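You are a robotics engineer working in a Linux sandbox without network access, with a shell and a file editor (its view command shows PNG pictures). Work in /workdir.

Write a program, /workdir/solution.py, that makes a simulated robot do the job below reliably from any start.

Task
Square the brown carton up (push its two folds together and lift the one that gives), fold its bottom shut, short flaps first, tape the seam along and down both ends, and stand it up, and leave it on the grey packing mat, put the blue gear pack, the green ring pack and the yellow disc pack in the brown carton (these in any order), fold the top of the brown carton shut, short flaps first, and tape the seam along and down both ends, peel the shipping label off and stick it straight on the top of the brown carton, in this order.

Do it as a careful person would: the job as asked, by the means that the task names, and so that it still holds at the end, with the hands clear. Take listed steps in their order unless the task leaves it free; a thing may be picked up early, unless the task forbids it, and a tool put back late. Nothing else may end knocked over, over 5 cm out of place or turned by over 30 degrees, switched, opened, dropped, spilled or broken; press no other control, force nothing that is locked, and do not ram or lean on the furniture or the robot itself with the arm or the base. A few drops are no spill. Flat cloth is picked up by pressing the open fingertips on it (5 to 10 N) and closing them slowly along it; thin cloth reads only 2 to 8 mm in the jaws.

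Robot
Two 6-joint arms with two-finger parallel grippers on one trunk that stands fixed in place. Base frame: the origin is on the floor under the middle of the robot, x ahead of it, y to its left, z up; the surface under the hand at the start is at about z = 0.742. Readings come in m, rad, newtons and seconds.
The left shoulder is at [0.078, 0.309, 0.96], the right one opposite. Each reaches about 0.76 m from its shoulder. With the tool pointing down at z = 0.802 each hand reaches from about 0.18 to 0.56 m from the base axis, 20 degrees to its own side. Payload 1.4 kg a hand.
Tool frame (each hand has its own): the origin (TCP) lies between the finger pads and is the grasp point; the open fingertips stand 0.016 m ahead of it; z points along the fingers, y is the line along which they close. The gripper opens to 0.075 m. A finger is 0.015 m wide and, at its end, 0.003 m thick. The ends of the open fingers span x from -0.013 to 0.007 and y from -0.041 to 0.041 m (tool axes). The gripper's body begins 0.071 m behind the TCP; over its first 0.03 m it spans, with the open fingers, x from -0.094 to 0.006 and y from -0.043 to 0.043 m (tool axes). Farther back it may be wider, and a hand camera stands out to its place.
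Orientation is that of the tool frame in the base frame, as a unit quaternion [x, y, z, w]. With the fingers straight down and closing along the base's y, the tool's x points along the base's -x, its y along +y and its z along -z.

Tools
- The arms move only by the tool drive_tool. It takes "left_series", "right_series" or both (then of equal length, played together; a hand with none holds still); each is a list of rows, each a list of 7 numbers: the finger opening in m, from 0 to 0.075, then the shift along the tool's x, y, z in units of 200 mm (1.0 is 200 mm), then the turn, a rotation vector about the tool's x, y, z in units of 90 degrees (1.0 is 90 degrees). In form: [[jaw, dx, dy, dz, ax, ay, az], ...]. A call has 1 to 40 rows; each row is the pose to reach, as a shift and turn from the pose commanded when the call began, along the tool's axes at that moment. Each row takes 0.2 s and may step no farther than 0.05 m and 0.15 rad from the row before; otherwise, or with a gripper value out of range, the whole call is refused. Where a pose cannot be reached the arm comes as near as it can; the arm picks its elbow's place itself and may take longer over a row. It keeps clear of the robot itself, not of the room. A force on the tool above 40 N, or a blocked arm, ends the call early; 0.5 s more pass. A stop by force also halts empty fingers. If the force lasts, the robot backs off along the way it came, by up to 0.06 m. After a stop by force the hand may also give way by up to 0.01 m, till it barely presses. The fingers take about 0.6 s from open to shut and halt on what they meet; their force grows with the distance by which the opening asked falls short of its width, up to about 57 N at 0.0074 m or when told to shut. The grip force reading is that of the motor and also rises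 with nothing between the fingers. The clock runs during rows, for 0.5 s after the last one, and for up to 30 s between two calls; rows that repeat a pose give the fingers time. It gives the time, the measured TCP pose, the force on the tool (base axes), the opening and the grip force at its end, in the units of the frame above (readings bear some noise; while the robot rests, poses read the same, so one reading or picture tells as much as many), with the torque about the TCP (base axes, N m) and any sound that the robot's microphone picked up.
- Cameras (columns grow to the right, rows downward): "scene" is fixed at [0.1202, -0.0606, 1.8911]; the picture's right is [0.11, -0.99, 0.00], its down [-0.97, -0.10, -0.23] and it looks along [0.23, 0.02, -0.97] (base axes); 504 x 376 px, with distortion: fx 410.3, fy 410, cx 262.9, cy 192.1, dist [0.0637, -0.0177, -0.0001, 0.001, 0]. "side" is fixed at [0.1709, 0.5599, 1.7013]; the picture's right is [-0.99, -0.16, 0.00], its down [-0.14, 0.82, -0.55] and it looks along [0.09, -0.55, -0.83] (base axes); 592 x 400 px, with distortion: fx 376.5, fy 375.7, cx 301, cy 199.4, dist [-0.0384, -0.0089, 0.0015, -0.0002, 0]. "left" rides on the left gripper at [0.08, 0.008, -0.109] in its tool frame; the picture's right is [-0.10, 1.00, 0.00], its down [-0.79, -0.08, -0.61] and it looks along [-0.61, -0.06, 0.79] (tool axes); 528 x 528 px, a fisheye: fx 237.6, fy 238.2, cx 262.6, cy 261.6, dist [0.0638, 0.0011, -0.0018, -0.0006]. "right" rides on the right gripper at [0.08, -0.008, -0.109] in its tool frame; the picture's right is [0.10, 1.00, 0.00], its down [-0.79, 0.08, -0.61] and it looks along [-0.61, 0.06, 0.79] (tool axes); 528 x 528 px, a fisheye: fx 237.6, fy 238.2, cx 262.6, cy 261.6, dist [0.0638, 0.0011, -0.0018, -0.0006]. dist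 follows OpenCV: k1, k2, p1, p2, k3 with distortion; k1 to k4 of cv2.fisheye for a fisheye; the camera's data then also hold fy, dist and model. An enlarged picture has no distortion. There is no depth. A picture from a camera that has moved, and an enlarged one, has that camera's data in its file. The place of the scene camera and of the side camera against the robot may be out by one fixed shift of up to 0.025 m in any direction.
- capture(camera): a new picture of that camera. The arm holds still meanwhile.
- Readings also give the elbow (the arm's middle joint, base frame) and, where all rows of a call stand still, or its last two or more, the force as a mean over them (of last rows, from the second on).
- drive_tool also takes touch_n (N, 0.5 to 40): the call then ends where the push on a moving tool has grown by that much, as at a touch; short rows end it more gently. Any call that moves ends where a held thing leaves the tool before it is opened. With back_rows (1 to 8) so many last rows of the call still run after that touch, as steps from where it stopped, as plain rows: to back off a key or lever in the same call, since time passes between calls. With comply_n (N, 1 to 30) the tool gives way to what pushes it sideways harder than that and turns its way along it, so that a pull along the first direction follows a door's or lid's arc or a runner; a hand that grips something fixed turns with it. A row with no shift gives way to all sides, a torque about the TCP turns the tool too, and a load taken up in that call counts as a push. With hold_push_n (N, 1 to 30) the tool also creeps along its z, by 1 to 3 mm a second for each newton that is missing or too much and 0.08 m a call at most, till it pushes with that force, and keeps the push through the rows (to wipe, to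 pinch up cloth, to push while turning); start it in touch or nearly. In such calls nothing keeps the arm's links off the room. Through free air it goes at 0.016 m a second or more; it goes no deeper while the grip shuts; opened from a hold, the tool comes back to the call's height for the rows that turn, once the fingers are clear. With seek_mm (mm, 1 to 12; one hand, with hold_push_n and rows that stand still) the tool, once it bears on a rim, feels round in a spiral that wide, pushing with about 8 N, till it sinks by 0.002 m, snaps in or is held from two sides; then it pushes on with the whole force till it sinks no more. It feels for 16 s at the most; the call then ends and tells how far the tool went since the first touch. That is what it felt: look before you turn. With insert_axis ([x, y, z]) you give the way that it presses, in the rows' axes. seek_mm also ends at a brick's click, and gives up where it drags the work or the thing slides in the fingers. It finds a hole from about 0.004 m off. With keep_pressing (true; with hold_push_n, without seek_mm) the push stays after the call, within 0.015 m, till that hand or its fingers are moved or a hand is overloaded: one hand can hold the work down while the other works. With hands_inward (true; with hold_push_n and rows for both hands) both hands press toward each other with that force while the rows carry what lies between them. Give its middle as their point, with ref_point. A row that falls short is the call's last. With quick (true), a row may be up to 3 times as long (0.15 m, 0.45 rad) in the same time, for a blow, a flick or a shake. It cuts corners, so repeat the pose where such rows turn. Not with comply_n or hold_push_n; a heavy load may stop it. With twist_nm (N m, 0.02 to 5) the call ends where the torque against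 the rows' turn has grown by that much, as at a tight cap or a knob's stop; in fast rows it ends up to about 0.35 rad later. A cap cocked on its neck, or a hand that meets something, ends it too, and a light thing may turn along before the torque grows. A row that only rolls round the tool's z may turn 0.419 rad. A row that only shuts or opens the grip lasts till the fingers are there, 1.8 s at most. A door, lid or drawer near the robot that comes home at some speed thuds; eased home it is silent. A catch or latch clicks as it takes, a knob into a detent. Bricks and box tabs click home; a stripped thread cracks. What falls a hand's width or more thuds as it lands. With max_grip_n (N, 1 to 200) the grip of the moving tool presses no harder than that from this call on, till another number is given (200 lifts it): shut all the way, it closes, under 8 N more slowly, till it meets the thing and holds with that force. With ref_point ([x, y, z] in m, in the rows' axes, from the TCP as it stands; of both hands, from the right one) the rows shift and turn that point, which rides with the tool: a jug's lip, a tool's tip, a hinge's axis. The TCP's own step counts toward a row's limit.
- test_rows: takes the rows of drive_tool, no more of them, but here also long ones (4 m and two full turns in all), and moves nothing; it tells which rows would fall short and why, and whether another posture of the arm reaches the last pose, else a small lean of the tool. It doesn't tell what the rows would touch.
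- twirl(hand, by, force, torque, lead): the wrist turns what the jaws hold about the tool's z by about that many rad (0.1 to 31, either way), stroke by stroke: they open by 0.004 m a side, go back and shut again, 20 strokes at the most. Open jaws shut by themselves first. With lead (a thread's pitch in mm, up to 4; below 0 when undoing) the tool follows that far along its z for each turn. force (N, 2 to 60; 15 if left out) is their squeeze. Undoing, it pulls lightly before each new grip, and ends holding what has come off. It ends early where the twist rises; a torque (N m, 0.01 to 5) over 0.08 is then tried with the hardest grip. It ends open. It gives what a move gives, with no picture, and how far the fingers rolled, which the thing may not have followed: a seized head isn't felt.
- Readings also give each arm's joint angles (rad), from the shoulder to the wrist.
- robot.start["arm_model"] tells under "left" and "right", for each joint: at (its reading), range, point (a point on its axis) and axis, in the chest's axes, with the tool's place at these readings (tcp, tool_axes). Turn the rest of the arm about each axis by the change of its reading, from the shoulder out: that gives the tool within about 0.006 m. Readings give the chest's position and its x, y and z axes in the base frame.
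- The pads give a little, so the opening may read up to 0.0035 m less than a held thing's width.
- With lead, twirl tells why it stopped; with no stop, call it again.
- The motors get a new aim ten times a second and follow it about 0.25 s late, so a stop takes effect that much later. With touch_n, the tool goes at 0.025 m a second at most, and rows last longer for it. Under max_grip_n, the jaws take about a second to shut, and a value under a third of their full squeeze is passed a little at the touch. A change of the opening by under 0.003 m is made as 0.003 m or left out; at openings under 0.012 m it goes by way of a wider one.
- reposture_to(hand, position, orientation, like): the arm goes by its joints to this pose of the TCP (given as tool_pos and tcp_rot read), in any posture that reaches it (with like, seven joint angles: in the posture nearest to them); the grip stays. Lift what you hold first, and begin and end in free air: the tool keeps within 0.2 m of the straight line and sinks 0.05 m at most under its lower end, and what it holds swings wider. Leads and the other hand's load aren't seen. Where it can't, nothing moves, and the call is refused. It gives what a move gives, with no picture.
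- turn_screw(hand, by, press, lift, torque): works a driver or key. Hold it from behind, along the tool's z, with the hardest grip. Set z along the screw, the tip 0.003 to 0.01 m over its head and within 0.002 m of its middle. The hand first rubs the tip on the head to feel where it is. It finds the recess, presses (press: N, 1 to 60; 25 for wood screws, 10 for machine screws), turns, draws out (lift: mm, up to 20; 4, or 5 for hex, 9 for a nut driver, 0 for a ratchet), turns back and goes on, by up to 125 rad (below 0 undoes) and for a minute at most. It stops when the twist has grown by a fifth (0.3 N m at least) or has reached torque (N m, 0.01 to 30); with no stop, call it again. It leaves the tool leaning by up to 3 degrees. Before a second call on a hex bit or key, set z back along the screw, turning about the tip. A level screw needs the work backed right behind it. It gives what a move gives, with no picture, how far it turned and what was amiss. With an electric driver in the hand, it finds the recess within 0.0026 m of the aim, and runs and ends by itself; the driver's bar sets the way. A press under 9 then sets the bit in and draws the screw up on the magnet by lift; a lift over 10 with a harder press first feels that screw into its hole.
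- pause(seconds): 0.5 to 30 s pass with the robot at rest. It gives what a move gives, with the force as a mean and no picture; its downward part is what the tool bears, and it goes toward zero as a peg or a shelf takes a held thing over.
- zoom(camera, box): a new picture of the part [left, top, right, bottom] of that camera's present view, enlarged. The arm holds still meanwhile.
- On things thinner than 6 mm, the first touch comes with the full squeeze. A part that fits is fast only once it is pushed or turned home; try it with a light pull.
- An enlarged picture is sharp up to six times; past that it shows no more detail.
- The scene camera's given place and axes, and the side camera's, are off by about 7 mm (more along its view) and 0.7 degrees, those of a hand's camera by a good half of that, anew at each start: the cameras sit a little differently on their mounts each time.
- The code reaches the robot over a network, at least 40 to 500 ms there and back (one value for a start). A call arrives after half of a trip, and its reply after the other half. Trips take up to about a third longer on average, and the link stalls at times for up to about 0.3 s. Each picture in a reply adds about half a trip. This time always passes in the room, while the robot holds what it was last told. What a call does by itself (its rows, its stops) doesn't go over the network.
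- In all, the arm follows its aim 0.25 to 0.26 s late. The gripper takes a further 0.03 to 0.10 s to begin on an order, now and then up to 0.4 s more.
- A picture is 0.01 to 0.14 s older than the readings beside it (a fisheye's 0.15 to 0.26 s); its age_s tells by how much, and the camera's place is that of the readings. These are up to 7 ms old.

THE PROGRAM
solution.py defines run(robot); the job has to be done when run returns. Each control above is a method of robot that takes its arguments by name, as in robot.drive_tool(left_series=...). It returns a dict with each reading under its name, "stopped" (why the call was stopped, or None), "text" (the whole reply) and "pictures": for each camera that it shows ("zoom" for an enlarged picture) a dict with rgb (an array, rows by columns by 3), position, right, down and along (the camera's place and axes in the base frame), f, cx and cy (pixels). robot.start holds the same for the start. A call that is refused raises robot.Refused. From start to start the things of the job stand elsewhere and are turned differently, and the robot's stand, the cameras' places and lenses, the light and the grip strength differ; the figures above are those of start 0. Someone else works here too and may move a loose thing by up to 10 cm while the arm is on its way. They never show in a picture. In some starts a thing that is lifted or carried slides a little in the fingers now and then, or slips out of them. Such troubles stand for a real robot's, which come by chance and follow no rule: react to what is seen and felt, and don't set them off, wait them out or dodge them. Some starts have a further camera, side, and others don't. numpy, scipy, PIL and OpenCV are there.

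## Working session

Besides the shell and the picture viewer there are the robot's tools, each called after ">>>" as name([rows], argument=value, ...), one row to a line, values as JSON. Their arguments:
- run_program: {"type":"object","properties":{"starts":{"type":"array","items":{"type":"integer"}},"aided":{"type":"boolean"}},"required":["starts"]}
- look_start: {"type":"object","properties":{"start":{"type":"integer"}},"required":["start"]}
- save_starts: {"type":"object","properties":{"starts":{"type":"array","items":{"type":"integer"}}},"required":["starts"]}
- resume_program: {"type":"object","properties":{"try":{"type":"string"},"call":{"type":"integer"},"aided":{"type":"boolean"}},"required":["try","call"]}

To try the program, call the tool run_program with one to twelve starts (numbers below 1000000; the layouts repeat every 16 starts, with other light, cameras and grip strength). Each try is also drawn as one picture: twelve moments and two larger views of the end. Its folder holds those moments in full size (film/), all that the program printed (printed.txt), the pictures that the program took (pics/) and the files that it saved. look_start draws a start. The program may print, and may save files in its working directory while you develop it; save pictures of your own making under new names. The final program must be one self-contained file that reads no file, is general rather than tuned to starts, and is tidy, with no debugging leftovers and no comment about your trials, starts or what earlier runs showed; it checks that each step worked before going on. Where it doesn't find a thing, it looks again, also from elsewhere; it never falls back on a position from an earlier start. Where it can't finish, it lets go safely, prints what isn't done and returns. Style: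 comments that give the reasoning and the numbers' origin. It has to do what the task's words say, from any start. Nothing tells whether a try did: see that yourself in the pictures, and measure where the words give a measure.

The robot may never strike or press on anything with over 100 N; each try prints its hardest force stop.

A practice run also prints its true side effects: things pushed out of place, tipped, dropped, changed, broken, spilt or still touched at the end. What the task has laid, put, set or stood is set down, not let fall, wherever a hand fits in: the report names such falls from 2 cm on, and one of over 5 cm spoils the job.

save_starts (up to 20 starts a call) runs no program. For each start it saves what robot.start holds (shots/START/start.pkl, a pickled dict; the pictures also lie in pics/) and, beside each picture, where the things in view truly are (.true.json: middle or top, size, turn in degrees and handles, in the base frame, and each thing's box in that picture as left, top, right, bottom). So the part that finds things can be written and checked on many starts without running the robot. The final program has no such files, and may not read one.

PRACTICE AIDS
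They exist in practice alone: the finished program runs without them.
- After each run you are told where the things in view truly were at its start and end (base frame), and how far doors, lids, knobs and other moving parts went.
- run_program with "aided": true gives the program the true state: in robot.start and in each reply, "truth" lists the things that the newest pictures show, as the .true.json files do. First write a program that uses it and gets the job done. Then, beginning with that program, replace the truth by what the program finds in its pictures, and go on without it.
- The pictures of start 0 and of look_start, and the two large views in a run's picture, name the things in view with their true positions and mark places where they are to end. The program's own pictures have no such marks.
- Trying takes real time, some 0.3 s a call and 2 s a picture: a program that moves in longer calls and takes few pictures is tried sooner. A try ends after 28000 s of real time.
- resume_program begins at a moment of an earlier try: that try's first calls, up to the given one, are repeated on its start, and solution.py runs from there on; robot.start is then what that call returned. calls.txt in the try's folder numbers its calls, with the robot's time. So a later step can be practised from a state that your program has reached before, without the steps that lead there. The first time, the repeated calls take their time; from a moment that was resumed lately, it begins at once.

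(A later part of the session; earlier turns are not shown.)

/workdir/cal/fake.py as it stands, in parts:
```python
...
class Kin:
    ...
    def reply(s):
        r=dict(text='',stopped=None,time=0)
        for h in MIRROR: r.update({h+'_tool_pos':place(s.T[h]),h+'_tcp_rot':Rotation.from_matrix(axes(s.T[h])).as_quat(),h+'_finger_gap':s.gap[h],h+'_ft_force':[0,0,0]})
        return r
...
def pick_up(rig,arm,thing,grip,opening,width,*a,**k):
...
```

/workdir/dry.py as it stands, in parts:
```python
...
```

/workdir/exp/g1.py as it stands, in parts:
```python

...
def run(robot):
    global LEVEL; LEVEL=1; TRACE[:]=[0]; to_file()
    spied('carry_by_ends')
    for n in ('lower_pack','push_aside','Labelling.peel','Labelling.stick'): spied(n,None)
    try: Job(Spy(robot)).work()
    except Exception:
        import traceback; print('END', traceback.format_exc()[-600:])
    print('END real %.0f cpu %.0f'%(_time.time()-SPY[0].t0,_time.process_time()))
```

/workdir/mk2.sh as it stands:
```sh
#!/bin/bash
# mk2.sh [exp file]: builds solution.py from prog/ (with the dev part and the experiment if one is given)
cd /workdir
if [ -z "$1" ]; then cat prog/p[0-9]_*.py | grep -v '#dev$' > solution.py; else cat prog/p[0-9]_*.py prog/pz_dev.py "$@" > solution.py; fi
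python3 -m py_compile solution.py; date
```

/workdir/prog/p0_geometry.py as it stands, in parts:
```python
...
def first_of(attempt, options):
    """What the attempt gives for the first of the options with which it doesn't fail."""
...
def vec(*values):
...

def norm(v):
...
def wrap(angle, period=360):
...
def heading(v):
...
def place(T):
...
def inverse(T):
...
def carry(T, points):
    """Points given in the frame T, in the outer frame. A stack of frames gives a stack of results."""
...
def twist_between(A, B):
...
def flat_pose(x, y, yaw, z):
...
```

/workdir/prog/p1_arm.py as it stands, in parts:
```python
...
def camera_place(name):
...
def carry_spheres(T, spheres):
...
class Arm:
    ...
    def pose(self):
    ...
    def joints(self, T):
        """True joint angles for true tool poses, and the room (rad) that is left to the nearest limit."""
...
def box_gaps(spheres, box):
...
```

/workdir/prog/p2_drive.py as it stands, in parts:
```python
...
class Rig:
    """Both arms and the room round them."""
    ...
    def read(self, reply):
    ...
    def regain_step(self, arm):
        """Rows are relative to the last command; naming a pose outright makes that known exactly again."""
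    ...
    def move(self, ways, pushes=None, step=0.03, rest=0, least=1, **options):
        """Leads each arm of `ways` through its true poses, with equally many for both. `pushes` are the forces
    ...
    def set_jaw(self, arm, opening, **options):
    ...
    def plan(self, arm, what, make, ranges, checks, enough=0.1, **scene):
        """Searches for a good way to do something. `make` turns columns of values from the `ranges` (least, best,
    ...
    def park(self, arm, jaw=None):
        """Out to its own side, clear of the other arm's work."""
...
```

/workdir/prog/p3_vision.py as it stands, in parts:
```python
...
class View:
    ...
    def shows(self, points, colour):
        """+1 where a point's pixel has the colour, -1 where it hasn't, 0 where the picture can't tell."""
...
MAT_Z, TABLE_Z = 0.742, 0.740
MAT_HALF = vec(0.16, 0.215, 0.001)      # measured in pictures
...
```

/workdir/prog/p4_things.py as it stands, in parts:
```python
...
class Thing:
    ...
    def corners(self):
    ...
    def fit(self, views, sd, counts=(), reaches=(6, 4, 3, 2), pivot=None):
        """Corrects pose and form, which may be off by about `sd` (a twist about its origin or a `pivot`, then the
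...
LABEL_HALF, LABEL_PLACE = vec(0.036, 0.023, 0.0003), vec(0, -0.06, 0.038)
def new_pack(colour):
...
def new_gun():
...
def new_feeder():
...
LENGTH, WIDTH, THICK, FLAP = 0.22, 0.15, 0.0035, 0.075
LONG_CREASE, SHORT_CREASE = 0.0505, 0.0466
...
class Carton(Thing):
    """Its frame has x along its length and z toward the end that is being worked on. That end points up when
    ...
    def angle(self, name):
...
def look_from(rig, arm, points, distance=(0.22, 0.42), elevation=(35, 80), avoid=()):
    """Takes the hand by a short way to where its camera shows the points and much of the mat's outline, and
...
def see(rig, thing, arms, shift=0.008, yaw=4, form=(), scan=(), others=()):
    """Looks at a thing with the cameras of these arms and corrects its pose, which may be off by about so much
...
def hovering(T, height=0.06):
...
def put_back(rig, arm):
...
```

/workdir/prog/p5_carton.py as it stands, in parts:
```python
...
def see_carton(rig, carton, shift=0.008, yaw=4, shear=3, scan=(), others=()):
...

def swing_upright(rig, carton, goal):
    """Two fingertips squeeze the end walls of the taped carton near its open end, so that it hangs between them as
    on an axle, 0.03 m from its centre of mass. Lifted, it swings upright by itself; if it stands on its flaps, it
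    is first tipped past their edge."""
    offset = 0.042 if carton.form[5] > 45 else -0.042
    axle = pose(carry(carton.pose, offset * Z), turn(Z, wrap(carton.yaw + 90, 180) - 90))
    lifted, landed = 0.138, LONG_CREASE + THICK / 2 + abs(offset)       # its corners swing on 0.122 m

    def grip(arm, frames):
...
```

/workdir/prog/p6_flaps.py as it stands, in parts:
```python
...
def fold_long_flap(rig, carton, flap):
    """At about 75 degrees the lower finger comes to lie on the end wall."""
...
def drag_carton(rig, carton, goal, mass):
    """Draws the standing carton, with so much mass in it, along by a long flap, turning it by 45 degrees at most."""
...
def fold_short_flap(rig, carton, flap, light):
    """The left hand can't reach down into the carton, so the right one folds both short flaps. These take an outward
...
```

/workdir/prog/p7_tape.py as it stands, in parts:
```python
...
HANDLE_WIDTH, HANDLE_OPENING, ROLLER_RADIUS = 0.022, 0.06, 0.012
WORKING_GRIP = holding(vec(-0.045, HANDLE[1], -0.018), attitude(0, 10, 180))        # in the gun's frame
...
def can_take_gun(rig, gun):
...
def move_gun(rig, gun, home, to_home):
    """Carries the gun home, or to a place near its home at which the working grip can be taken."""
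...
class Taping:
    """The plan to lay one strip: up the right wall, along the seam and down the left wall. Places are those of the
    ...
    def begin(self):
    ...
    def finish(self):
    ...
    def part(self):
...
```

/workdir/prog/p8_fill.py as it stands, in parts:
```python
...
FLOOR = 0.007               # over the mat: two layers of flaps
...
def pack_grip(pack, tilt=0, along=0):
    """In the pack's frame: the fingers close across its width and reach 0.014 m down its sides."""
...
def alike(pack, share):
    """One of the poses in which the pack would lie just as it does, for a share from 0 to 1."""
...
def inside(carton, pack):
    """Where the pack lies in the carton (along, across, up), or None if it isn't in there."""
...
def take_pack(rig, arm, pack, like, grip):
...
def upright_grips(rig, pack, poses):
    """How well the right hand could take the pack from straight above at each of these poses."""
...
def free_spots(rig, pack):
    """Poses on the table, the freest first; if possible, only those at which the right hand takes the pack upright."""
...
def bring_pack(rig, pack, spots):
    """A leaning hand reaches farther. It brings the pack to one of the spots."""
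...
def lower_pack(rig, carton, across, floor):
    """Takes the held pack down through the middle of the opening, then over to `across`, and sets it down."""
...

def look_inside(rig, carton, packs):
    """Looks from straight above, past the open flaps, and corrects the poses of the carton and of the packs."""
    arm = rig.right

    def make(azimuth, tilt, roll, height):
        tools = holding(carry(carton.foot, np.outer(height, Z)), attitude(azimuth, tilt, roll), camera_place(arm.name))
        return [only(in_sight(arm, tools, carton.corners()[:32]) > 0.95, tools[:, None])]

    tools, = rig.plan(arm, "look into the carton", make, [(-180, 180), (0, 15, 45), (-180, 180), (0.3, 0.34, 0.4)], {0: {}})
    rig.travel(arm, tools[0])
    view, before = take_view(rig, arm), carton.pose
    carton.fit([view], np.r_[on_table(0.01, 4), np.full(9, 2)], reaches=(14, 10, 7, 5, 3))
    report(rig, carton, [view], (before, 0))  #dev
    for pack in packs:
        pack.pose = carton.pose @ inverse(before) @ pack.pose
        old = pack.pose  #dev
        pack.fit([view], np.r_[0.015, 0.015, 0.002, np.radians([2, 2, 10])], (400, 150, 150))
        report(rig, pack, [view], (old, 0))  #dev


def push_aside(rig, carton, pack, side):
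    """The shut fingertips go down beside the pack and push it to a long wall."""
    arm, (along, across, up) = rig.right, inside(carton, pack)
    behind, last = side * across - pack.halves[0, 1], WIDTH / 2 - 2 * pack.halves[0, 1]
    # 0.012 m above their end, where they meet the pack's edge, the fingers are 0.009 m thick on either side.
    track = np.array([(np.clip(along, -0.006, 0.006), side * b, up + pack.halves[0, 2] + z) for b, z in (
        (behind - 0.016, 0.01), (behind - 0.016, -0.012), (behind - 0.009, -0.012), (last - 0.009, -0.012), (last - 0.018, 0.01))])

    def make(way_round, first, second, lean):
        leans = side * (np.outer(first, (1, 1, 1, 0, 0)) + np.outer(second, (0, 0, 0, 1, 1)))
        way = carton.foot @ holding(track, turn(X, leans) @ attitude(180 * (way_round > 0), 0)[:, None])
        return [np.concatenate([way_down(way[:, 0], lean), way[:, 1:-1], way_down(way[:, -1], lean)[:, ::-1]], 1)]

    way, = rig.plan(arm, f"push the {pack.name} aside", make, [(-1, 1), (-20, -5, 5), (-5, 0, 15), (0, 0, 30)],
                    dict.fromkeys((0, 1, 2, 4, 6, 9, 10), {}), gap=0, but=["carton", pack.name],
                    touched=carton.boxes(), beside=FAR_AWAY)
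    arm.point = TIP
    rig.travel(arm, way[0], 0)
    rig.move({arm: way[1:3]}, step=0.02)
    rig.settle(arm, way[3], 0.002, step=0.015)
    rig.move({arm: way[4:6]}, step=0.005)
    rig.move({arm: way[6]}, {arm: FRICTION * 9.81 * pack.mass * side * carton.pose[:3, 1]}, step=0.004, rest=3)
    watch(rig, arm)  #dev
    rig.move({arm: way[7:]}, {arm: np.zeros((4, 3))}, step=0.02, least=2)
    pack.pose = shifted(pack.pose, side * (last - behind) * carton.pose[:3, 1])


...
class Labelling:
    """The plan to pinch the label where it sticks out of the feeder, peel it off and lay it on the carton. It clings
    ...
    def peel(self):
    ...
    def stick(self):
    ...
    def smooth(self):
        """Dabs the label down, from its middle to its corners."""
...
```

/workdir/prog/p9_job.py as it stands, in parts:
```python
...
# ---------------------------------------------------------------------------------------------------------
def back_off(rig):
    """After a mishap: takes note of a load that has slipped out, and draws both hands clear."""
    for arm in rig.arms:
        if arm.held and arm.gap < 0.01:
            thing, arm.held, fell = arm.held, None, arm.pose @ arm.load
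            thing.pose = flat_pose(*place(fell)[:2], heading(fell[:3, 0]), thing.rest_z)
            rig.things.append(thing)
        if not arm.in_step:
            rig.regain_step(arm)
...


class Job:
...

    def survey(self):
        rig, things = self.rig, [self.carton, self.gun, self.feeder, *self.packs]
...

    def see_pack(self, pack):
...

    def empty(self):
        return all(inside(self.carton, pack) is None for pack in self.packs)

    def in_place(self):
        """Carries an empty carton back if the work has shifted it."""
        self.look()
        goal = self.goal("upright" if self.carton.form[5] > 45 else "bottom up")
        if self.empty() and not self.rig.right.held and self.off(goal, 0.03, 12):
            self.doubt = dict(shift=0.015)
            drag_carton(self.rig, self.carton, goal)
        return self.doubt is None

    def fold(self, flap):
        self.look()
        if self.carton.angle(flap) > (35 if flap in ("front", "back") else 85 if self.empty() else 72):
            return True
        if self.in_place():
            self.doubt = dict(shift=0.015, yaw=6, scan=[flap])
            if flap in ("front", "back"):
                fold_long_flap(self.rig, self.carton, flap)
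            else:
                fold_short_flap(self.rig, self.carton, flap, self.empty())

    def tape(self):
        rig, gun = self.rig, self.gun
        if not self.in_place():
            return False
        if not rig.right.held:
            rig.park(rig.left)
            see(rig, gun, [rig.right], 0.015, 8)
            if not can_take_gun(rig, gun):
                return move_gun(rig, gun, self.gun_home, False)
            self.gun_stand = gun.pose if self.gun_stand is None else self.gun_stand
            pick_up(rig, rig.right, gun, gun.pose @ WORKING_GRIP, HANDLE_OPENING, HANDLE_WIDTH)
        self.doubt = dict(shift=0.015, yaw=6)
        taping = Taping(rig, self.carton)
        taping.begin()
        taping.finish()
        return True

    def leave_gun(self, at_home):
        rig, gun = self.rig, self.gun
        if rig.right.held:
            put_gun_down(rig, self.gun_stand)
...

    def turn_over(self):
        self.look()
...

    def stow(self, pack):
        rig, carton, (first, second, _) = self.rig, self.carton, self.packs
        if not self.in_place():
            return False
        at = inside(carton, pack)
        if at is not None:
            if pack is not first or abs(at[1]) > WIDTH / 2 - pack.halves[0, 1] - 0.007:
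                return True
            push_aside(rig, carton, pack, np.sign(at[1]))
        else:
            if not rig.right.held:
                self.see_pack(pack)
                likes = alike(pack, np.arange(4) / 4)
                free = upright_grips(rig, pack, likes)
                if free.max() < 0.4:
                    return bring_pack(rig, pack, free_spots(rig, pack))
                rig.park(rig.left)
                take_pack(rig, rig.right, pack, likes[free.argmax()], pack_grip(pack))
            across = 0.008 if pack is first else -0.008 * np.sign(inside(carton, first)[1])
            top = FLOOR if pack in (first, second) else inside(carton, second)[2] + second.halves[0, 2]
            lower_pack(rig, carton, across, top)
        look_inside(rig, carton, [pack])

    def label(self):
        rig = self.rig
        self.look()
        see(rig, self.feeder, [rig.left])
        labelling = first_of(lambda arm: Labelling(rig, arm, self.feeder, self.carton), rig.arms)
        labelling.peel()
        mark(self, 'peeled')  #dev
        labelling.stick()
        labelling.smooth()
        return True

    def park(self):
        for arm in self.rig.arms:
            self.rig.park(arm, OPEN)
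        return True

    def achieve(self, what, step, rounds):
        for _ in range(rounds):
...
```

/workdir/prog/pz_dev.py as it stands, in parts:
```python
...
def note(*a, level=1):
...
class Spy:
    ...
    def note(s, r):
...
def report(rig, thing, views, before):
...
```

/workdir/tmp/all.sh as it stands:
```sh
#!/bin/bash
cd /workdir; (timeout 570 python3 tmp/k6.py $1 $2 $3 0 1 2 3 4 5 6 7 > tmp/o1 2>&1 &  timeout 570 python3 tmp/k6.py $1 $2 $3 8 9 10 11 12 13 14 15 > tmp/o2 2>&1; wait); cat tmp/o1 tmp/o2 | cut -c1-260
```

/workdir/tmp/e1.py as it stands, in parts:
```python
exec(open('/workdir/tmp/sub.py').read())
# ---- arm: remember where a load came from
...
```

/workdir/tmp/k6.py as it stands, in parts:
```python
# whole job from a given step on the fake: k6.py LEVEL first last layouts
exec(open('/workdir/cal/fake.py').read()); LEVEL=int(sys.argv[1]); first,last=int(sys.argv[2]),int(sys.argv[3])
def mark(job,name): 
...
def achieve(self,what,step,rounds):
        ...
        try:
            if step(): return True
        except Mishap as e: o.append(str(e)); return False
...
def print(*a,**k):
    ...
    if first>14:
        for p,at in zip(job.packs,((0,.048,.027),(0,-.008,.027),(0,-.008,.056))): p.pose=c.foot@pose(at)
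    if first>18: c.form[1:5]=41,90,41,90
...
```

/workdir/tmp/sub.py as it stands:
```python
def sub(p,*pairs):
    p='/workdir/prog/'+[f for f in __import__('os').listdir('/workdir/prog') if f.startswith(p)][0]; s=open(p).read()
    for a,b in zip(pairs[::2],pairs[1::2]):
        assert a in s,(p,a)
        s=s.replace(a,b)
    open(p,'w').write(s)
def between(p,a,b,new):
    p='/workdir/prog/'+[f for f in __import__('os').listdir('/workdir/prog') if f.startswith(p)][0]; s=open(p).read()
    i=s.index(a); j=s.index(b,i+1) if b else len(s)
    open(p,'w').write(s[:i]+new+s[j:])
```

```bash
cd /workdir && cat > tmp/e2.py <<'EOF'
exec(open('/workdir/tmp/sub.py').read())
between('p9', 'def back_off', '    def survey(self)', '''# A fit or a search that finds nothing to work with fails with one of the latter two.
TROUBLES = Mishap, ValueError, IndexError


def back_off(rig):
    """After a mishap: draws both hands clear, and takes note of a load that has slipped out."""
    for arm in rig.arms:
        if not arm.in_step:
            rig.regain_step(arm)
        with contextlib.suppress(Mishap):
            rig.move({arm: arm.pose}, {arm: 0 * Z}, least=2, rest=3)
        if arm.held and arm.gap < 0.01:
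            thing, arm.held, fell = arm.held, None, arm.pose @ arm.load
            thing.pose, thing.share = flat_pose(*place(fell)[:2], heading(fell[:3, 0]), thing.rest_z), 0
            rig.things.append(thing)
        with contextlib.suppress(Mishap):
            if not arm.held and arm.gap > 0.001:
                rig.set_jaw(arm, max(arm.gap, 0.025))
            if place(arm.aim)[2] < 1:
                away = hovering(arm.aim @ pose(-0.02 * Z * (not arm.held)), 0.02)
                way = [T for T in (away, hovering(away, 0.04)) if arm.joints(T)[1] > 0.05]
                rig.move({arm: way or arm.aim}, step=0.012)
    for arm in rig.arms:
        if not arm.held:
            with contextlib.suppress(Mishap):
                rig.park(arm)


class Job:
    """Each step looks, and tells that its goal is reached or else acts once."""

    def __init__(self, robot):
        self.rig = Rig(robot)
        self.carton, self.gun, self.feeder = Carton(), new_gun(), new_feeder()
        self.packs = [new_pack(colour) for colour in ("green", "blue", "yellow")]
        self.packed = {}        # the poses of the packs that are in the carton, in the frame of its foot
        self.views, self.gun_home, self.gun_stand = [], None, None
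        self.doubt = None       # about the carton, since it was last seen
        self.fussy = False      # about the carton's place: so it is after a mishap, till the carton has been moved
        self.count = 0          # of the steps that are done

    def steps(self):
        """What is to be done, how, and in how many rounds at most."""
        def closing(end):
            return [(f"fold the {flap} {end} flap", functools.partial(self.fold, flap), 7)
                    for flap in ("left", "right", "back", "front")] + [(f"tape the {end}", self.tape, 10)]

        return [("find the things", self.survey, 4), ("make room", self.make_room, 8),
                ("slide the flat carton into reach", self.slide, 9), ("square the carton up", self.square, 8),
                ("stand it on its top", self.stand, 5), *closing("bottom"),
                ("lay the gun aside", self.lay_gun_aside, 6), ("stand the carton up", self.turn_over, 5),
                *((f"put the {pack.name} in", functools.partial(self.stow, pack), 10) for pack in self.packs),
                *closing("top"), ("put the gun back", self.return_gun, 8), ("stick the label on", self.label, 5),
                ("leave the carton on the mat", self.leave, 2)]

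    def look(self):
        if self.doubt is not None:
            see_carton(self.rig, self.carton, **self.doubt)
        self.doubt = None
        for pack, at in self.packed.items():
            pack.pose = self.carton.foot @ at

    def goal(self, posture):
        """Where the carton is to be: on the mat, where both hands reach it and the leaflet and the gun leave room.
        Bottom up it may stand partly beside the mat."""
        x, y, _ = place(self.rig.mat)
        if posture == "flat":
            foot = flat_pose(np.clip(0.49, x - 0.06, x + 0.05), np.clip(-0.12, y + 0.06, y + 0.09), -96, MAT_Z)
            return foot @ pose(X * WIDTH / 2)
        x = max(0.44, x - 0.14) if posture == "bottom up" else np.clip(0.44, x - 0.075, x + 0.075)
        return flat_pose(x, np.clip(-0.165, y - 0.09, y + 0.09), -85.5, MAT_Z)

    def off(self, goal, shift, yaw):
        return (np.abs(place(goal) - place(self.carton.foot))[:2] > shift).any() or abs(
            wrap(self.carton.yaw - heading(goal[:3, 0]))) > yaw

    def overhang(self):
        """How far the carton's walls stand out over the mat's edge."""
        return (np.abs(carry(inverse(self.rig.mat), self.carton.corners()[:32])) - MAT_HALF)[:, :2].max()

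''')
between('p9', '    def empty(self)', '    def turn_over', '''    def in_place(self):
        """Draws the carton back by a long flap if the work has shifted it, unless tape holds that flap down."""
        self.look()
        carton, upright = self.carton, self.carton.form[5] > 45
        goal = self.goal("upright" if upright else "bottom up")
        astray = self.off(goal, *((0.01, 3) if self.fussy else (0.025, 8))) or upright and self.overhang() > 0.015
        if astray and carton.angle("front") < 60:
            self.doubt, self.fussy = dict(shift=0.015), False
            drag_carton(self.rig, carton, goal, sum(pack.mass for pack in self.packed))
        return self.doubt is None

    def fold(self, flap):
        self.look()
        # The packs keep a short flap from going down as far as in the empty carton.
        if self.carton.angle(flap) > (35 if flap in ("front", "back") else 72 if self.packed else 85):
            return True
        if self.in_place():
            self.doubt = dict(shift=0.015, yaw=6, scan=[flap])
            if flap in ("front", "back"):
                fold_long_flap(self.rig, self.carton, flap)
            else:
                fold_short_flap(self.rig, self.carton, flap, not self.packed)

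    def tape(self):
        rig, gun = self.rig, self.gun
        if not self.in_place():
            return False
        rig.park(rig.left)
        see(rig, gun, [rig.right], 0.015, 8)
        if not can_take_gun(rig, gun):
            return move_gun(rig, gun, self.gun_home, False)
        self.gun_stand = gun.pose if self.gun_stand is None else self.gun_stand
        pick_up(rig, rig.right, gun, gun.pose @ WORKING_GRIP, HANDLE_OPENING, HANDLE_WIDTH)
        rig.right.source = self.gun_stand, HANDLE_OPENING
        taping = Taping(rig, self.carton, not self.packed)
        self.doubt = dict(shift=0.015, yaw=6, scan=["front", "back"])
        taping.begin()
        taping.finish()
        self.doubt = dict(shift=0.015, yaw=6)
        try:
            taping.part()
        except Mishap:      # the strip is laid, and parts as the gun is taken away
            back_off(rig)
        return True

    def lay_gun_aside(self):
        """The gun has been put back by now. If it slipped on the way, it may lie where the carton is to swing."""
        rig, gun = self.rig, self.gun
        if gun.share == 0:
            see(rig, gun, [rig.right], 0.015, 8)
        if box_gaps(carry_spheres(gun.pose, gun.spheres), (self.carton.foot, vec(0.17, 0.2, 0.2))).min() > 0:
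            return True
        move_gun(rig, gun, self.gun_home, False)

    def return_gun(self):
        see(self.rig, self.gun, [self.rig.right], 0.015, 8)
        miss = twist_between(self.gun.pose, self.gun_home)
        if norm(miss[:2]) < 0.02 and abs(miss[5]) < math.radians(12):
            return True
        move_gun(self.rig, self.gun, self.gun_home, True)

''')
between('p9', '    def stow(self', None, '''    def stow(self, pack):
        rig, carton, (first, second, _) = self.rig, self.carton, self.packs
        if not self.in_place():
            return False
        if pack.share == 0 and inside(carton, pack) is not None:    # it has slipped out over the carton
            look_inside(rig, carton, pack)
            if pack.share < 0.3:
                self.see_pack(pack)
        at = inside(carton, pack)
        if at is not None:
            self.packed[pack] = inverse(carton.foot) @ pack.pose
            if pack is not first or abs(at[1]) > WIDTH / 2 - pack.halves[0, 1] - 0.007:
                return True
            del self.packed[pack]
            push_aside(rig, carton, pack, np.sign(at[1]))
        else:
            self.see_pack(pack)
            likes = alike(pack, np.arange(4) / 4)
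            free = upright_grips(rig, pack, likes)
            if free.max() < 0.4:
                return bring_pack(rig, pack, free_spots(rig, pack))
            rig.park(rig.left)
            take_pack(rig, rig.right, pack, likes[free.argmax()], pack_grip(pack))
            across = 0.008 if pack is first else -0.008 * np.sign(inside(carton, first)[1])
            lower_pack(rig, carton, across, FLOOR + 2 * second.halves[0, 2] * (pack not in (first, second)))
        look_inside(rig, carton, pack)

    def label(self):
        rig = self.rig
        self.look()
        if label_shows(rig, self.carton):
            return True
        see(rig, self.feeder, [rig.left])
        labelling = first_of(lambda arm: Labelling(rig, arm, self.feeder, self.carton), rig.arms)
        labelling.peel()
        mark(self, 'peeled')  #dev
        self.doubt = {}
        labelling.stick()
        labelling.smooth()

    def leave(self):
        self.look()
        return self.overhang() < 0.04

    def empty_hands(self):
        for arm in self.rig.arms:
            if arm.held:
                put_back(self.rig, arm)

    def achieve(self, what, step, rounds):
        for _ in range(rounds):
            try:
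                self.empty_hands()
                if step():
                    return True
            except TROUBLES as trouble:
                print(f"Trouble with the step '{what}': {trouble}.")
                if not isinstance(trouble, Mishap): print('END', __import__('traceback').format_exc()[-500:])  #dev
                self.fussy = True
                back_off(self.rig)
        return False

    def work(self):
        steps = self.steps()
        while self.count < len(steps) and self.achieve(*steps[self.count]):
            self.count, self.fussy = self.count + 1, False
            mark(self, steps[self.count - 1][0])  #dev
            if self.count == STOP[0]: return  #dev
        undone = [what for what, _, _ in steps[self.count:]]
        if not self.achieve("draw the hands clear", lambda: [self.rig.park(arm) for arm in self.rig.arms], 3):
            undone.append("draw the hands clear")
        print("Not done: " + "; ".join(undone) if undone else "The job is done.")


def run(robot):
    Job(robot).work()
''')
sub('p8', '''def look_inside(rig, carton, packs):
    """Looks from straight above, past the open flaps, and corrects the poses of the carton and of the packs."""''',
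'''def look_inside(rig, carton, pack):
    """Looks from straight above, past the open flaps, and corrects the poses of the carton and of the pack."""''',
'''    for pack in packs:
        pack.pose = carton.pose @ inverse(before) @ pack.pose
        old = pack.pose  #dev
        pack.fit([view], np.r_[0.015, 0.015, 0.002, np.radians([2, 2, 10])], (400, 150, 150))
        report(rig, pack, [view], (old, 0))  #dev
''', '''    pack.pose = carton.pose @ inverse(before) @ pack.pose
    old = pack.pose  #dev
    shift, yaw = (0.008, 8) if pack.share else (0.03, 45)       # one that has fallen in may lie anyhow
    pack.fit([view], np.r_[shift, shift, 0.003, np.radians([2, 2, yaw])], (1000, 300, 300))
    report(rig, pack, [view], (old, 0))  #dev
''')
open('/workdir/prog/p8_fill.py','a').write('''

def label_shows(rig, carton):
    """Whether half a label's area or more of the carton's top shows white."""
    cell = 0.004
    top = carry(carton.pose, np.mgrid[-0.1:0.1:cell, -0.068:0.07:cell, 0:1].reshape(3, -1).T + Z * (LONG_CREASE + THICK / 2))
    view = look_from(rig, rig.right, top[::20], (0.18, 0.3), (60, 90))
    area = (view.shows(top, "white") > 0).sum() * cell ** 2
    note('   white area %.2f' % (area / (4 * LABEL_HALF[0] * LABEL_HALF[1]))); report(rig, carton, [view], (carton.pose, 0))  #dev
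    return area > 0.5 * 4 * LABEL_HALF[0] * LABEL_HALF[1]
''')
s=open('/workdir/cal/fake.py').read()
s=s.replace("r=dict(text='',","r=dict(text='heard: rip',")
s+='''
_ls=[0]
def label_shows(rig,c): _ls[0]+=1; return _ls[0]%2==0
def take_view(rig,arm):
    class V: frame=arm.aim@pose(camera_place(arm.name)); mount=np.eye(4)
    return V
'''
open('/workdir/cal/fake.py','w').write(s)
s=open('/workdir/tmp/k6.py').read()
s=s.replace("            if step(): return True","            self.empty_hands()\n            if step(): return True").replace("p.pose=c.foot@pose(at)","p.pose=c.foot@pose(at); job.packed[p]=pose(at)")
open('/workdir/tmp/k6.py','w').write(s)
s=open('/workdir/exp/g1.py').read().replace('carry_by_ends','swing_upright'); open('/workdir/exp/g1.py','w').write(s)
EOF
python3 tmp/e2.py && ./mk2.sh exp/g1.py && tmp/all.sh 0 5 22
```

```text
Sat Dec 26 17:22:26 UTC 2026
0 [440 -165 794] 1:[1.00] 6:[1.00 1.00] 7:[0.72 1.00] 8:[0.69] 9:[0.92] 10:[1.00 1.00 1.00] 11:[] 12:[1.00 1.00] 13:[1.00 0.39 0.41 1.00 0.16 1.00] 14:[0.32 0.32 0.98] 15:[0.51 0.50 1.00] 16:[0.90] 17:[0.77] 18:[0.71] 19:[0.53] 20:[0.83 1.00 1.00] 21:[] 21:[0.
1 [440 -210 794] 1:[] 6:[0.93 1.00] 7:[0.78 1.00] 8:[0.70] 9:[0.72] 10:[1.00 0.90 1.00] 11:[] 12:[1.00 1.00] the right hand has no room to push the green pack aside 14s
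2 [440 -210 794] 1:[1.00] 6:[1.00 1.00] 7:[0.76 0.92] 8:[0.69] 9:[0.77] 10:[1.00 0.77 1.00] 11:[] 12:[1.00 1.00] 13:[1.00 0.38 0.39 0.96 0.13 1.00] 14:[0.29 0.29 1.00] 15:[0.50 0.52 1.00] 16:[0.99] 17:[0.83] 18:[0.99] 19:[0.57] 20:[0.85 0.92 1.00] 21:[] 21:[0.
3 [440 -165 794] 1:[] 6:[0.93 1.00] 7:[0.76 0.95] 8:[0.69] 9:[0.90] 10:[1.00 1.00 1.00 1.00] 11:[] 12:[1.00 1.00] 13:[0.40 0.41 1.00 0.17 1.00] 14:[1.00 0.32 0.32 1.00] 15:[1.00 0.52 0.51 1.00] 16:[0.95] 17:[0.79] 18:[0.70] 19:[0.63] 20:[0.83 1.00 1.00] 21:[1.
4 [510 -165 794] 1:[1.00] 6:[1.00 1.00] 7:[0.75 1.00] 8:[0.69] 9:[0.92] 10:[1.00 1.00 1.00 1.00] 11:[] 12:[1.00 0.97] 13:[0.38 0.39 0.83 0.14 1.00] 14:[1.00 0.30 0.30 1.00] 15:[1.00 0.51 0.51 1.00] 16:[0.96] 17:[0.76] 18:[0.87] 19:[0.56] 20:[0.68 1.00 1.00] 21
5 [460 -260 794] 1:[-3.26 0.80] 6:[1.00 1.00] 7:[0.83 1.00] 8:[0.62] 9:[0.93] 10:[1.00 1.00 0.52 1.00] 11:[] 12:[1.00 1.00] 13:[0.38 0.38 1.00 0.10 1.00] 14:[0.28 0.28 1.00] 15:[1.00 0.52 0.51 1.00] 16:[0.92] 17:[0.81] 18:[0.84] 19:[0.56] 20:[0.97 0.53 1.00] 2
6 [440 -165 794] 1:[] 6:[0.93 1.00] 7:[0.76 0.95] 8:[0.69] 9:[0.90] 10:[1.00 1.00 1.00] 11:[] 12:[1.00 1.00] 13:[0.76 0.40 0.40 1.00 0.17 1.00] 14:[1.00 0.32 0.32 1.00] 15:[1.00 0.52 0.51 0.98] 16:[0.99] 17:[0.81] 18:[0.69] 19:[0.54] 20:[0.83 1.00 1.00] 21:[] 
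7 [510 -210 794] 1:[1.00] 6:[1.00 1.00] 7:[0.76 0.92] 8:[0.54] 9:[0.77] 10:[1.00 1.00 0.85 1.00] 11:[] 12:[1.00 1.00] 13:[1.00 0.38 0.38 1.00 0.12 1.00] 14:[1.00 0.29 0.28 1.00] 15:[0.51 0.52 1.00] 16:[0.91] 17:[0.83] 18:[0.88] 19:[0.61] 20:[1.00 0.98 1.00] 21
8 [440 -165 794] 1:[] 6:[0.93 1.00] 7:[0.76 0.95] 8:[0.69] 9:[0.90] 10:[1.00 1.00 1.00 1.00] 11:[] 12:[1.00 1.00] 13:[0.40 0.41 1.00 0.17 1.00] 14:[1.00 0.32 0.32 1.00] 15:[1.00 0.52 0.51 1.00] 16:[0.95] 17:[0.79] 18:[0.70] 19:[0.63] 20:[0.47 1.00 1.00] 21:[1.
9 [440 -165 794] 1:[] 6:[0.93 1.00] 7:[0.76 0.95] 8:[0.69] 9:[0.90] 10:[1.00 1.00 1.00 1.00] 11:[] 12:[1.00 1.00] 13:[1.00 0.40 0.40 1.00 0.17 1.00] 14:[1.00 0.32 0.32 1.00] 15:[1.00 0.50 0.51 1.00] 16:[0.90] 17:[0.82] 18:[0.62] 19:[0.66] 20:[0.83 1.00 1.00] 2
10 [440 -165 794] 1:[] 6:[0.93 1.00] 7:[0.76 0.95] 8:[0.69] 9:[0.90] 10:[1.00 1.00 1.00 1.00] 11:[] 12:[1.00 1.00] 13:[1.00 0.40 0.40 1.00 0.17 1.00] 14:[1.00 0.32 0.32 1.00] 15:[1.00 0.51 0.51 1.00] 16:[1.00] 17:[0.77] 18:[0.72] 19:[0.56] 20:[0.82 1.00 1.00] 
11 [440 -165 794] 1:[1.00] 6:[0.99 1.00] 7:[0.79 0.94] 8:[0.63] 9:[0.94] 10:[1.00 1.00 1.00 0.99] 11:[] 12:[1.00 1.00] 13:[0.40 0.40 1.00 0.17 1.00] 14:[0.32 0.31 1.00] 15:[1.00 0.51 0.51 1.00] 16:[1.00] 17:[0.73] 18:[0.70] 19:[0.67] 20:[0.83 1.00 1.00] 21:[1.
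12 [440 -165 794] 1:[1.00] 6:[1.00 1.00] 7:[0.72 1.00] 8:[0.69] 9:[0.92] 10:[1.00 1.00 1.00 1.00] 11:[] 12:[1.00 0.97] 13:[0.40 0.40 1.00 0.16 1.00] 14:[0.87 0.32 0.32 1.00] 15:[1.00 0.50 0.51 1.00] 16:[0.95] 17:[0.79] 18:[0.68] 19:[0.51] 20:[0.82 1.00 1.00] 2
13 [440 -165 794] 1:[] 6:[0.93 1.00] 7:[0.76 0.95] 8:[0.69] 9:[0.90] 10:[1.00 1.00 1.00 1.00] 11:[] 12:[1.00 1.00] 13:[0.40 0.41 1.00 0.17 1.00] 14:[0.32 0.32 1.00] 15:[1.00 0.51 0.52 1.00] 16:[1.00] 17:[0.83] 18:[0.67] 19:[0.64] 20:[0.83 1.00 1.00] 21:[1.00] 
14 [440 -210 794] 1:[] 6:[0.93 1.00] 7:[0.78 1.00] 8:[0.70] 9:[0.72] 10:[1.00 0.90 1.00] 11:[] 12:[1.00 1.00] 13:[0.44 0.38 0.38 1.00 0.13 1.00] 14:[1.00 0.29 0.29 1.00] 15:[0.51 0.50 1.00] 16:[1.00] 17:[0.81] 18:[0.86] 19:[0.61] 20:[0.85 0.90 1.00] 21:[] 21:[
15 [440 -165 794] 1:[] 6:[0.93 1.00] 7:[0.76 0.95] 8:[0.69] 9:[0.90] 10:[1.00 1.00 1.00] 11:[] 12:[1.00 1.00] 13:[1.00 0.40 0.38 1.00 0.11 1.00] 14:[0.32 0.31 1.00] 15:[0.51 0.50 1.00] 16:[0.90] 17:[0.83] 18:[0.68] 19:[0.56] 20:[0.82 1.00 1.00] 21:[] 21:[0.23]
```

```bash
cd /workdir && (python3 tmp/k6.py 1 12 14 0 1 5 2>&1 | grep -v '^==' | cut -c1-220 & python3 tmp/k6.py 1 21 22 0 4 5 7 2>&1 | cut -c1-220 > tmp/o2; wait; cat tmp/o2); cut -d' ' -f1,30- tmp/o1 | head -0; grep -o '21:.*' tmp/o1 | cut -c1-120
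```

```text
   plan r push the green pack aside 0.16 [1 -3 7 257] 4:T6#77=3 6:T6#77=3
0 [440 -165 794] 1:[1.00] 13:[1.00 0.41 0.41 1.00 0.16 1.00] 14:[0.32 0.32 1.00] 15:[0.51 0.52 0.96] 10s
   plan r push the green pack aside 0.13 [56 -3 7 3] 4:T6#77=3 6:T6#77=3
   plan r put the blue pack in 0.29 [241 1 -2 1] 2:T7#55=5 3:T9#89=-9
   plan r put the blue pack in 0.29 [199 1 -2 1] 2:T7#55=5 3:T9#89=-9
1 [440 -210 794] 1:[] 13:[1.00 0.39 0.39 1.00 0.13 1.00] 14:[1.00 0.29 0.29 1.00] 15:[1.00 0.52 0.51 1.00] 13s
   plan l bring the blue pack -3.26 [1 60 1 3 1] 2:reach
   plan r push the green pack aside 0.10 [-1 -2 6 5] 4:T4#56=2 6:T6#77=2
   plan r put the blue pack in 0.28 [-92 -1 -0 0] 2:T5#55=4 3:T11#89=-8
   plan r put the blue pack in 0.28 [1 1 -1 0] 2:T7#55=4 3:T9#89=-8
5 [460 -260 794] 1:[-3.26 0.80] 13:[0.38 0.38 1.00 0.10 0.76] 14:[0.28 0.28 1.00] 15:[1.00 0.52 0.53 1.00] 13s
   label gap 0.003
0 [440 -165 794] 1:[1.00] 21:[0.90] 22:[0.84 1.00] 23:[] 2s
   label gap 0.003
4 [510 -165 794] 1:[1.00] 21:[0.84] 22:[0.84 1.00] 23:[] 1s
   plan l bring the blue pack -3.26 [1 60 1 3 1] 2:reach
   label gap 0.003
5 [460 -260 794] 1:[-3.26 0.80] 21:[0.81] 22:[0.86 1.00] 23:[] 2s
   label gap 0.003
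7 [510 -210 794] 1:[1.00] 21:[0.76] 22:[0.83 1.00] 23:[] 1s
21:[] 21:[0.90] 22:[0.82 1.00] 23:[] 25s
21:[] 21:[0.90] 22:[0.82 1.00] 23:[] 27s
21:[1.00] 21:[0.90] 22:[0.84 1.00] 23:[] 23s
21:[1.00] 21:[0.84] 22:[0.81 1.00] 23:[] 24s
21:[0.99] 21:[0.68] 22:[0.84 1.00] 23:[] 25s
21:[] 21:[0.90] 22:[0.84 1.00] 23:[] 28s
21:[0.98] 21:[0.79] 22:[0.80 1.00] 23:[] 23s
```

```bash
cd /workdir && cat > tmp/e3.py <<'EOF'
exec(open('/workdir/tmp/sub.py').read())
sub('p8', '''    # 0.012 m above their end, where they meet the pack's edge, the fingers are 0.009 m thick on either side.''',
'''    # 0.01 m above their end, where they meet the pack's edge, the fingers are 0.009 m thick on either side.''',
'(behind - 0.016, -0.012), (behind - 0.009, -0.012), (last - 0.009, -0.012)', '(behind - 0.016, -0.01), (behind - 0.009, -0.01), (last - 0.009, -0.01)',
'''    way, = rig.plan(arm, f"push the {pack.name} aside", make, [(-1, 1), (-20, -5, 5), (-5, 0, 15), (0, 0, 30)],
                    dict.fromkeys((0, 1, 2, 4, 6, 9, 10), {}), gap=0,''', '''    # The wrist may brush the edge of a long flap, which gives.
    way, = rig.plan(arm, f"push the {pack.name} aside", make, [(-1, 1), (-20, -5, 5), (-5, 0, 15), (0, 0, 30)],
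                    dict.fromkeys((0, 1, 2, 4, 6, 9, 10), {}), -0.15, gap=0,''')
EOF
python3 tmp/e3.py && ./mk2.sh exp/g1.py && python3 dry.py exp/g1.py 2>&1 | tail -3; tmp/all.sh 0 2 4 | cut -c1-150 | head -16
```

```text
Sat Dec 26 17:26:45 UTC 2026
AttributeError: 'V0' object has no attribute 'sample'

4 END real 0 cpu 0
0 [440 -165 867] 1:[1.00] 3:[1.00 1.00] 4:[0.44 0.73] 5:[0.73] 3s
1 [440 -210 867] 1:[] 3:[-0.00 0.54 1.00] 4:[0.96 1.00] 5:[0.59] 2s
2 [440 -210 867] 1:[1.00] 3:[1.00 -0.58 1.00 1.00] 4:[0.49 0.72] 5:[0.52] 4s
3 [440 -165 867] 1:[] 3:[-0.17 1.00 1.00] 4:[0.99 1.00] 5:[1.00] 2s
4 [445 -165 867] 1:[1.00] 3:[-5.46 -3.05 -8.38 -1.09 -9.92 -3.30 -3.59 -7.15 0.23 1.00 0.31 1.00] 4:[1.00 1.00] 5:[1.00] 2s
5 [440 -260 867] 1:[-3.26 0.80] 3:[0.94 1.00] 4:[1.00 1.00] 5:[0.64] 2s
6 [440 -165 867] 1:[] 3:[1.00 0.71 -1.09 -0.07 -1.36 -0.00 -5.59 -0.22 -0.06 -2.16 0.20 0.54 0.48 1.00] 4:[0.46 0.63] 5:[0.80] 4s
7 [445 -210 867] 1:[1.00] 3:[1.00 -0.31 1.00 0.77] 4:[1.00 1.00] 5:[0.82] 2s
8 [440 -165 867] 1:[] 3:[0.58 0.97] 4:[0.48 0.55] 5:[0.97] 4s
9 [440 -165 867] 1:[] 3:[-0.33 0.12 1.00] 4:[0.95 0.94] 5:[0.97] 2s
10 [440 -165 867] 1:[] 3:[1.00 -0.56 1.00 1.00] 4:[0.96 1.00] 5:[1.00] 2s
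11 [440 -165 867] 1:[1.00] 3:[0.17 1.00] 4:[0.96 1.00] 5:[0.91] 3s
12 [440 -165 867] 1:[1.00] 3:[1.00 0.67] 4:[1.00 1.00] 5:[0.95] 2s
13 [440 -165 867] 1:[] 3:[1.00 1.00] 4:[1.00 1.00] 5:[0.85] 2s
14 [440 -210 867] 1:[] 3:[0.67 -1.76 0.95 0.90] 4:[0.47 0.72] 5:[0.59] 3s
15 [440 -165 867] 1:[] 3:[0.77 1.00] 4:[0.44 0.71] 5:[0.81] 3s
```

>>> run_program(starts=[16,17,34,20,21,22,39,40,43,46], aided=true)

```text
start 16: the program ran to its end; ended at 244 s after 114 calls; force stops 0; side effects: none; picture: runs/102_start16/film.png
truly, at the start (base frame, m): brown carton middle [0.372, -0.163, 0.744], turned -104.0 degrees; grey packing mat top [0.385, -0.25, 0.742], turned -90.0 degrees; blue gear pack middle [0.348, 0.047, 0.754], turned -89.0 degrees; brown carton inside top [0.328, -0.152, 0.82], turned -104.0 degrees; green ring pack middle [0.223, 0.098, 0.755], turned -176.0 degrees; yellow disc pack middle [0.422, 0.076, 0.754], turned -21.0 degrees; shipping label middle [0.505, 0.128, 0.815], turned -121.0 degrees; brown carton left wall middle [0.38, -0.129, 0.75], turned to 2.0 degrees (shut 90.0, open 0.0); brown carton front bottom flap middle [0.285, -0.141, 0.744], turned to 0.0 degrees (shut 90.0, open 0.0); brown carton left bottom flap middle [0.298, -0.108, 0.75], turned to 0.0 degrees (shut 90.0, open 0.0); brown carton back wall middle [0.335, -0.309, 0.753], turned to 178.0 degrees (shut 90.0, open 0.0); brown carton front top flap middle [0.458, -0.185, 0.744], turned to 0.0 degrees (shut 90.0, open 0.0); brown carton left top flap middle [0.463, -0.15, 0.75], turned to 0.0 degrees (shut 90.0, open 0.0); brown carton back bottom flap middle [0.249, -0.287, 0.753], turned to 0.0 degrees (shut 90.0, open 0.0); brown carton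 back top flap middle [0.421, -0.33, 0.753], turned to 0.0 degrees (shut 90.0, open 0.0); brown carton right wall middle [0.326, -0.343, 0.746], turned to 2.0 degrees (shut 90.0, open 0.0)
truly, at the end (base frame, m): brown carton middle [0.422, -0.16, 0.744], turned -95.0 degrees; grey packing mat top [0.385, -0.25, 0.742], turned -90.0 degrees; blue gear pack middle [0.348, 0.047, 0.754], turned -89.0 degrees; brown carton inside top [0.378, -0.156, 0.82], turned -95.0 degrees; green ring pack middle [0.223, 0.098, 0.755], turned -176.0 degrees; yellow disc pack middle [0.422, 0.076, 0.754], turned -21.0 degrees; shipping label middle [0.505, 0.128, 0.815], turned -121.0 degrees; red tape gun middle [0.369, -0.591, 0.769], turned 10.0 degrees; brown carton right bottom flap middle [0.323, -0.337, 0.746], turned to -0.0 degrees (shut 90.0, open 0.0); brown carton back bottom flap middle [0.322, -0.302, 0.753], turned to 0.0 degrees (shut 90.0, open 0.0); brown carton right wall middle [0.408, -0.344, 0.746], turned to 2.0 degrees (shut 90.0, open 0.0); brown carton back wall middle [0.41, -0.309, 0.753], turned to 178.0 degrees (shut 90.0, open 0.0); brown carton right top flap middle [0.492, -0.351, 0.746], turned to -0.0 degrees (shut 90.0, open 0.0); brown carton back top flap middle [0.499, -0.316, 0.753], turned to 0.0 degrees (shut 90.0, open 0.0); brown carton front bottom flap middle [0.334, -0.153, 0.744], turned to 0.0 degrees (shut 90.0, open 0.0)
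truly, parts that move: brown carton left wall turns from 90 (shut) to 0 (open) degrees: 2 at the start, 2 to 2 on the way, 2 at the end; brown carton front bottom flap turns from 90 (shut) to 0 (open) degrees: 0 at the start, 0 to 0 on the way, 0 at the end; brown carton left bottom flap turns from 90 (shut) to 0 (open) degrees: 0 at the start, 0 to 0 on the way, 0 at the end; brown carton back wall turns from 90 (shut) to 0 (open) degrees: 178 at the start, 178 to 178 on the way, 178 at the end; brown carton front top flap turns from 90 (shut) to 0 (open) degrees: 0 at the start, 0 to 0 on the way, 0 at the end; brown carton left top flap turns from 90 (shut) to 0 (open) degrees: 0 at the start, 0 to 0 on the way, 0 at the end; brown carton back bottom flap turns from 90 (shut) to 0 (open) degrees: 0 at the start, 0 to 0 on the way, 0 at the end; brown carton back top flap turns from 90 (shut) to 0 (open) degrees: 0 at the start, 0 to 0 on the way, 0 at the end
43 'square the carton up': the left hand has no room to pin the carton.
51 'square the carton up': the left hand has no room to pin the carton.
61 'square the carton up': the left hand has no room to pin the carton.
71 'square the carton up': the left hand has no room to pin the carton.
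80 'square the carton up': the left hand has no room to pin the carton.
89 'square the carton up': the left hand has no room to pin the carton.
98 'square the carton up': the left hand has no room to pin the carton.
107 'square the carton up': the left hand has no room to pin the carton.
114 Not done: square the carton up; stand it on its top; fold the left bottom flap; fold the right bottom flap; fold the back bottom flap; fold the front 
114 END real 304 cpu 17

start 17: the program ran to its end; ended at 2135 s after 884 calls; force stops 0; side effects: none; picture: runs/102_start17/film.png
truly, at the start (base frame, m): brown carton middle [0.435, -0.225, 0.744], turned -90.0 degrees; grey packing mat top [0.435, -0.3, 0.742], turned -90.0 degrees; blue gear pack middle [0.414, 0.178, 0.754], turned -4.0 degrees; brown carton inside top [0.39, -0.225, 0.82], turned -90.0 degrees; green ring pack middle [0.258, 0.004, 0.755], turned 6.0 degrees; yellow disc pack middle [0.422, 0.077, 0.754], turned 147.0 degrees; shipping label middle [0.531, 0.01, 0.815], turned -90.0 degrees; brown carton left bottom flap middle [0.35, -0.19, 0.75], turned to 0.0 degrees (shut 90.0, open 0.0); brown carton front bottom flap middle [0.346, -0.225, 0.744], turned to 0.0 degrees (shut 90.0, open 0.0); brown carton back bottom flap middle [0.346, -0.375, 0.753], turned to 0.0 degrees (shut 90.0, open 0.0); brown carton left wall middle [0.435, -0.19, 0.75], turned to 2.0 degrees (shut 90.0, open 0.0); brown carton right bottom flap middle [0.35, -0.41, 0.746], turned to -0.0 degrees (shut 90.0, open 0.0); brown carton back wall middle [0.435, -0.375, 0.753], turned to 178.0 degrees (shut 90.0, open 0.0); brown carton right wall middle [0.435, -0.41, 0.746], turned to 2.0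 degrees (shut 90.0, open 0.0); brown carton left top flap middle [0.52, -0.19, 0.75], turned to 0.0 degrees (shut 90.0, open 0.0); brown carton front top flap middle [0.524, -0.225, 0.744], turned to 0.0 degrees (shut 90.0, open 0.0)
truly, at the end (base frame, m): brown carton middle [0.525, -0.217, 0.794], turned -87.0 degrees; grey packing mat top [0.435, -0.3, 0.742], turned -90.0 degrees; blue gear pack middle [0.443, -0.229, 0.763], turned 92.0 degrees; brown carton inside top [0.449, -0.221, 0.75], turned -87.0 degrees; green ring pack middle [0.5, -0.225, 0.764], turned -87.0 degrees; shipping label middle [0.413, -0.233, 0.847], turned -176.0 degrees; brown carton right top flap middle [0.451, -0.299, 0.832], turned to 103.2 degrees (shut 90.0, open 0.0); brown carton right wall middle [0.454, -0.336, 0.794], turned to 87.4 degrees (shut 90.0, open 0.0); brown carton back top flap middle [0.41, -0.229, 0.845], turned to 90.6 degrees (shut 90.0, open 0.0); brown carton back wall middle [0.372, -0.231, 0.794], turned to 92.6 degrees (shut 90.0, open 0.0); red tape gun middle [0.422, -0.643, 0.769], turned 10.0 degrees; brown carton right bottom flap middle [0.451, -0.298, 0.747], turned to 89.7 degrees (shut 90.0, open 0.0); brown carton front top flap middle [0.487, -0.219, 0.845], turned to 90.5 degrees (shut 90.0, open 0.0); brown carton back bottom flap middle [0.41, -0.229, 0.744], turned to 90.0 degrees (shut 90.0, open 0.0); brown carton left top flap middle [0.447, -0.15, 0.833], turned to 102.5 degrees (shut 90.0, open 0.0); brown carton front bottom flap middle [0.487, -0.219, 0.744], turned to 90.0 degrees (shut 90.0, open 0.0)
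truly, parts that move: brown carton left bottom flap turns from 90 (shut) to 0 (open) degrees: 0 at the start, 0 to 172 on the way, 89.7 at the end; brown carton front bottom flap turns from 90 (shut) to 0 (open) degrees: 0 at the start, -5.4 to 90.4 on the way, 90 at the end; brown carton back bottom flap turns from 90 (shut) to 0 (open) degrees: 0 at the start, -20.1 to 90.7 on the way, 90 at the end; brown carton left wall turns from 90 (shut) to 0 (open) degrees: 2 at the start, 2 to 135 on the way, 87.4 at the end; brown carton right bottom flap turns from 90 (shut) to 0 (open) degrees: -0 at the start, -4.2 to 172 on the way, 89.7 at the end; brown carton back wall turns from 90 (shut) to 0 (open) degrees: 178 at the start, 45 to 178 on the way, 92.6 at the end; brown carton right wall turns from 90 (shut) to 0 (open) degrees: 2 at the start, 2 to 135 on the way, 87.4 at the end; brown carton left top flap turns from 90 (shut) to 0 (open) degrees: 0 at the start, 0 to 172 on the way, 102.5 at the end
186 'fold the back bottom flap': a move was cut short (stopped in row 17 (left hand): the arm was blocked; the commanded pose is now
253 'tape the bottom': a move was cut short (stopped in row 6 (left hand): the arm was blocked (hand on something outside); the comm
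293 'tape the bottom': a move was cut short (stopped in row 6 (left hand): the arm was blocked (hand on something outside); the comm
548 'put the blue pack in': the blue pack wasn't caught.
884 The job is done.
884 END real 2958 cpu 73

start 34: the program ran to its end; ended at 1038 s after 585 calls; force stops 0; side effects: none; picture: runs/102_start34/film.png
truly, at the start (base frame, m): brown carton middle [0.45, -0.28, 0.744], turned -101.0 degrees; grey packing mat top [0.385, -0.3, 0.742], turned -90.0 degrees; blue gear pack middle [0.442, -0.063, 0.755], turned -12.0 degrees; brown carton inside top [0.406, -0.272, 0.82], turned -101.0 degrees; green ring pack middle [0.429, 0.231, 0.755], turned 88.0 degrees; yellow disc pack middle [0.406, 0.057, 0.754], turned 133.0 degrees; shipping label middle [0.552, -0.006, 0.815], turned -116.0 degrees; brown carton left bottom flap middle [0.373, -0.23, 0.75], turned to 0.0 degrees (shut 90.0, open 0.0); brown carton front bottom flap middle [0.363, -0.263, 0.744], turned to 0.0 degrees (shut 90.0, open 0.0); brown carton left wall middle [0.457, -0.246, 0.75], turned to 2.0 degrees (shut 90.0, open 0.0); brown carton back bottom flap middle [0.334, -0.41, 0.753], turned to 0.0 degrees (shut 90.0, open 0.0); brown carton left top flap middle [0.54, -0.262, 0.75], turned to 0.0 degrees (shut 90.0, open 0.0); brown carton back wall middle [0.421, -0.427, 0.753], turned to 178.0 degrees (shut 90.0, open 0.0); brown carton front top flap middle [0.537, -0.297, 0.744], turned to 0.0 degrees (shut 90.0, open 0.0); brown carton back top flap middle [0.509, -0.444, 0.753], turned to 0.0 degrees (shut 90.0, open 0.0); label feeder middle [0.606, -0.033, 0.777], turned -116.0 degrees
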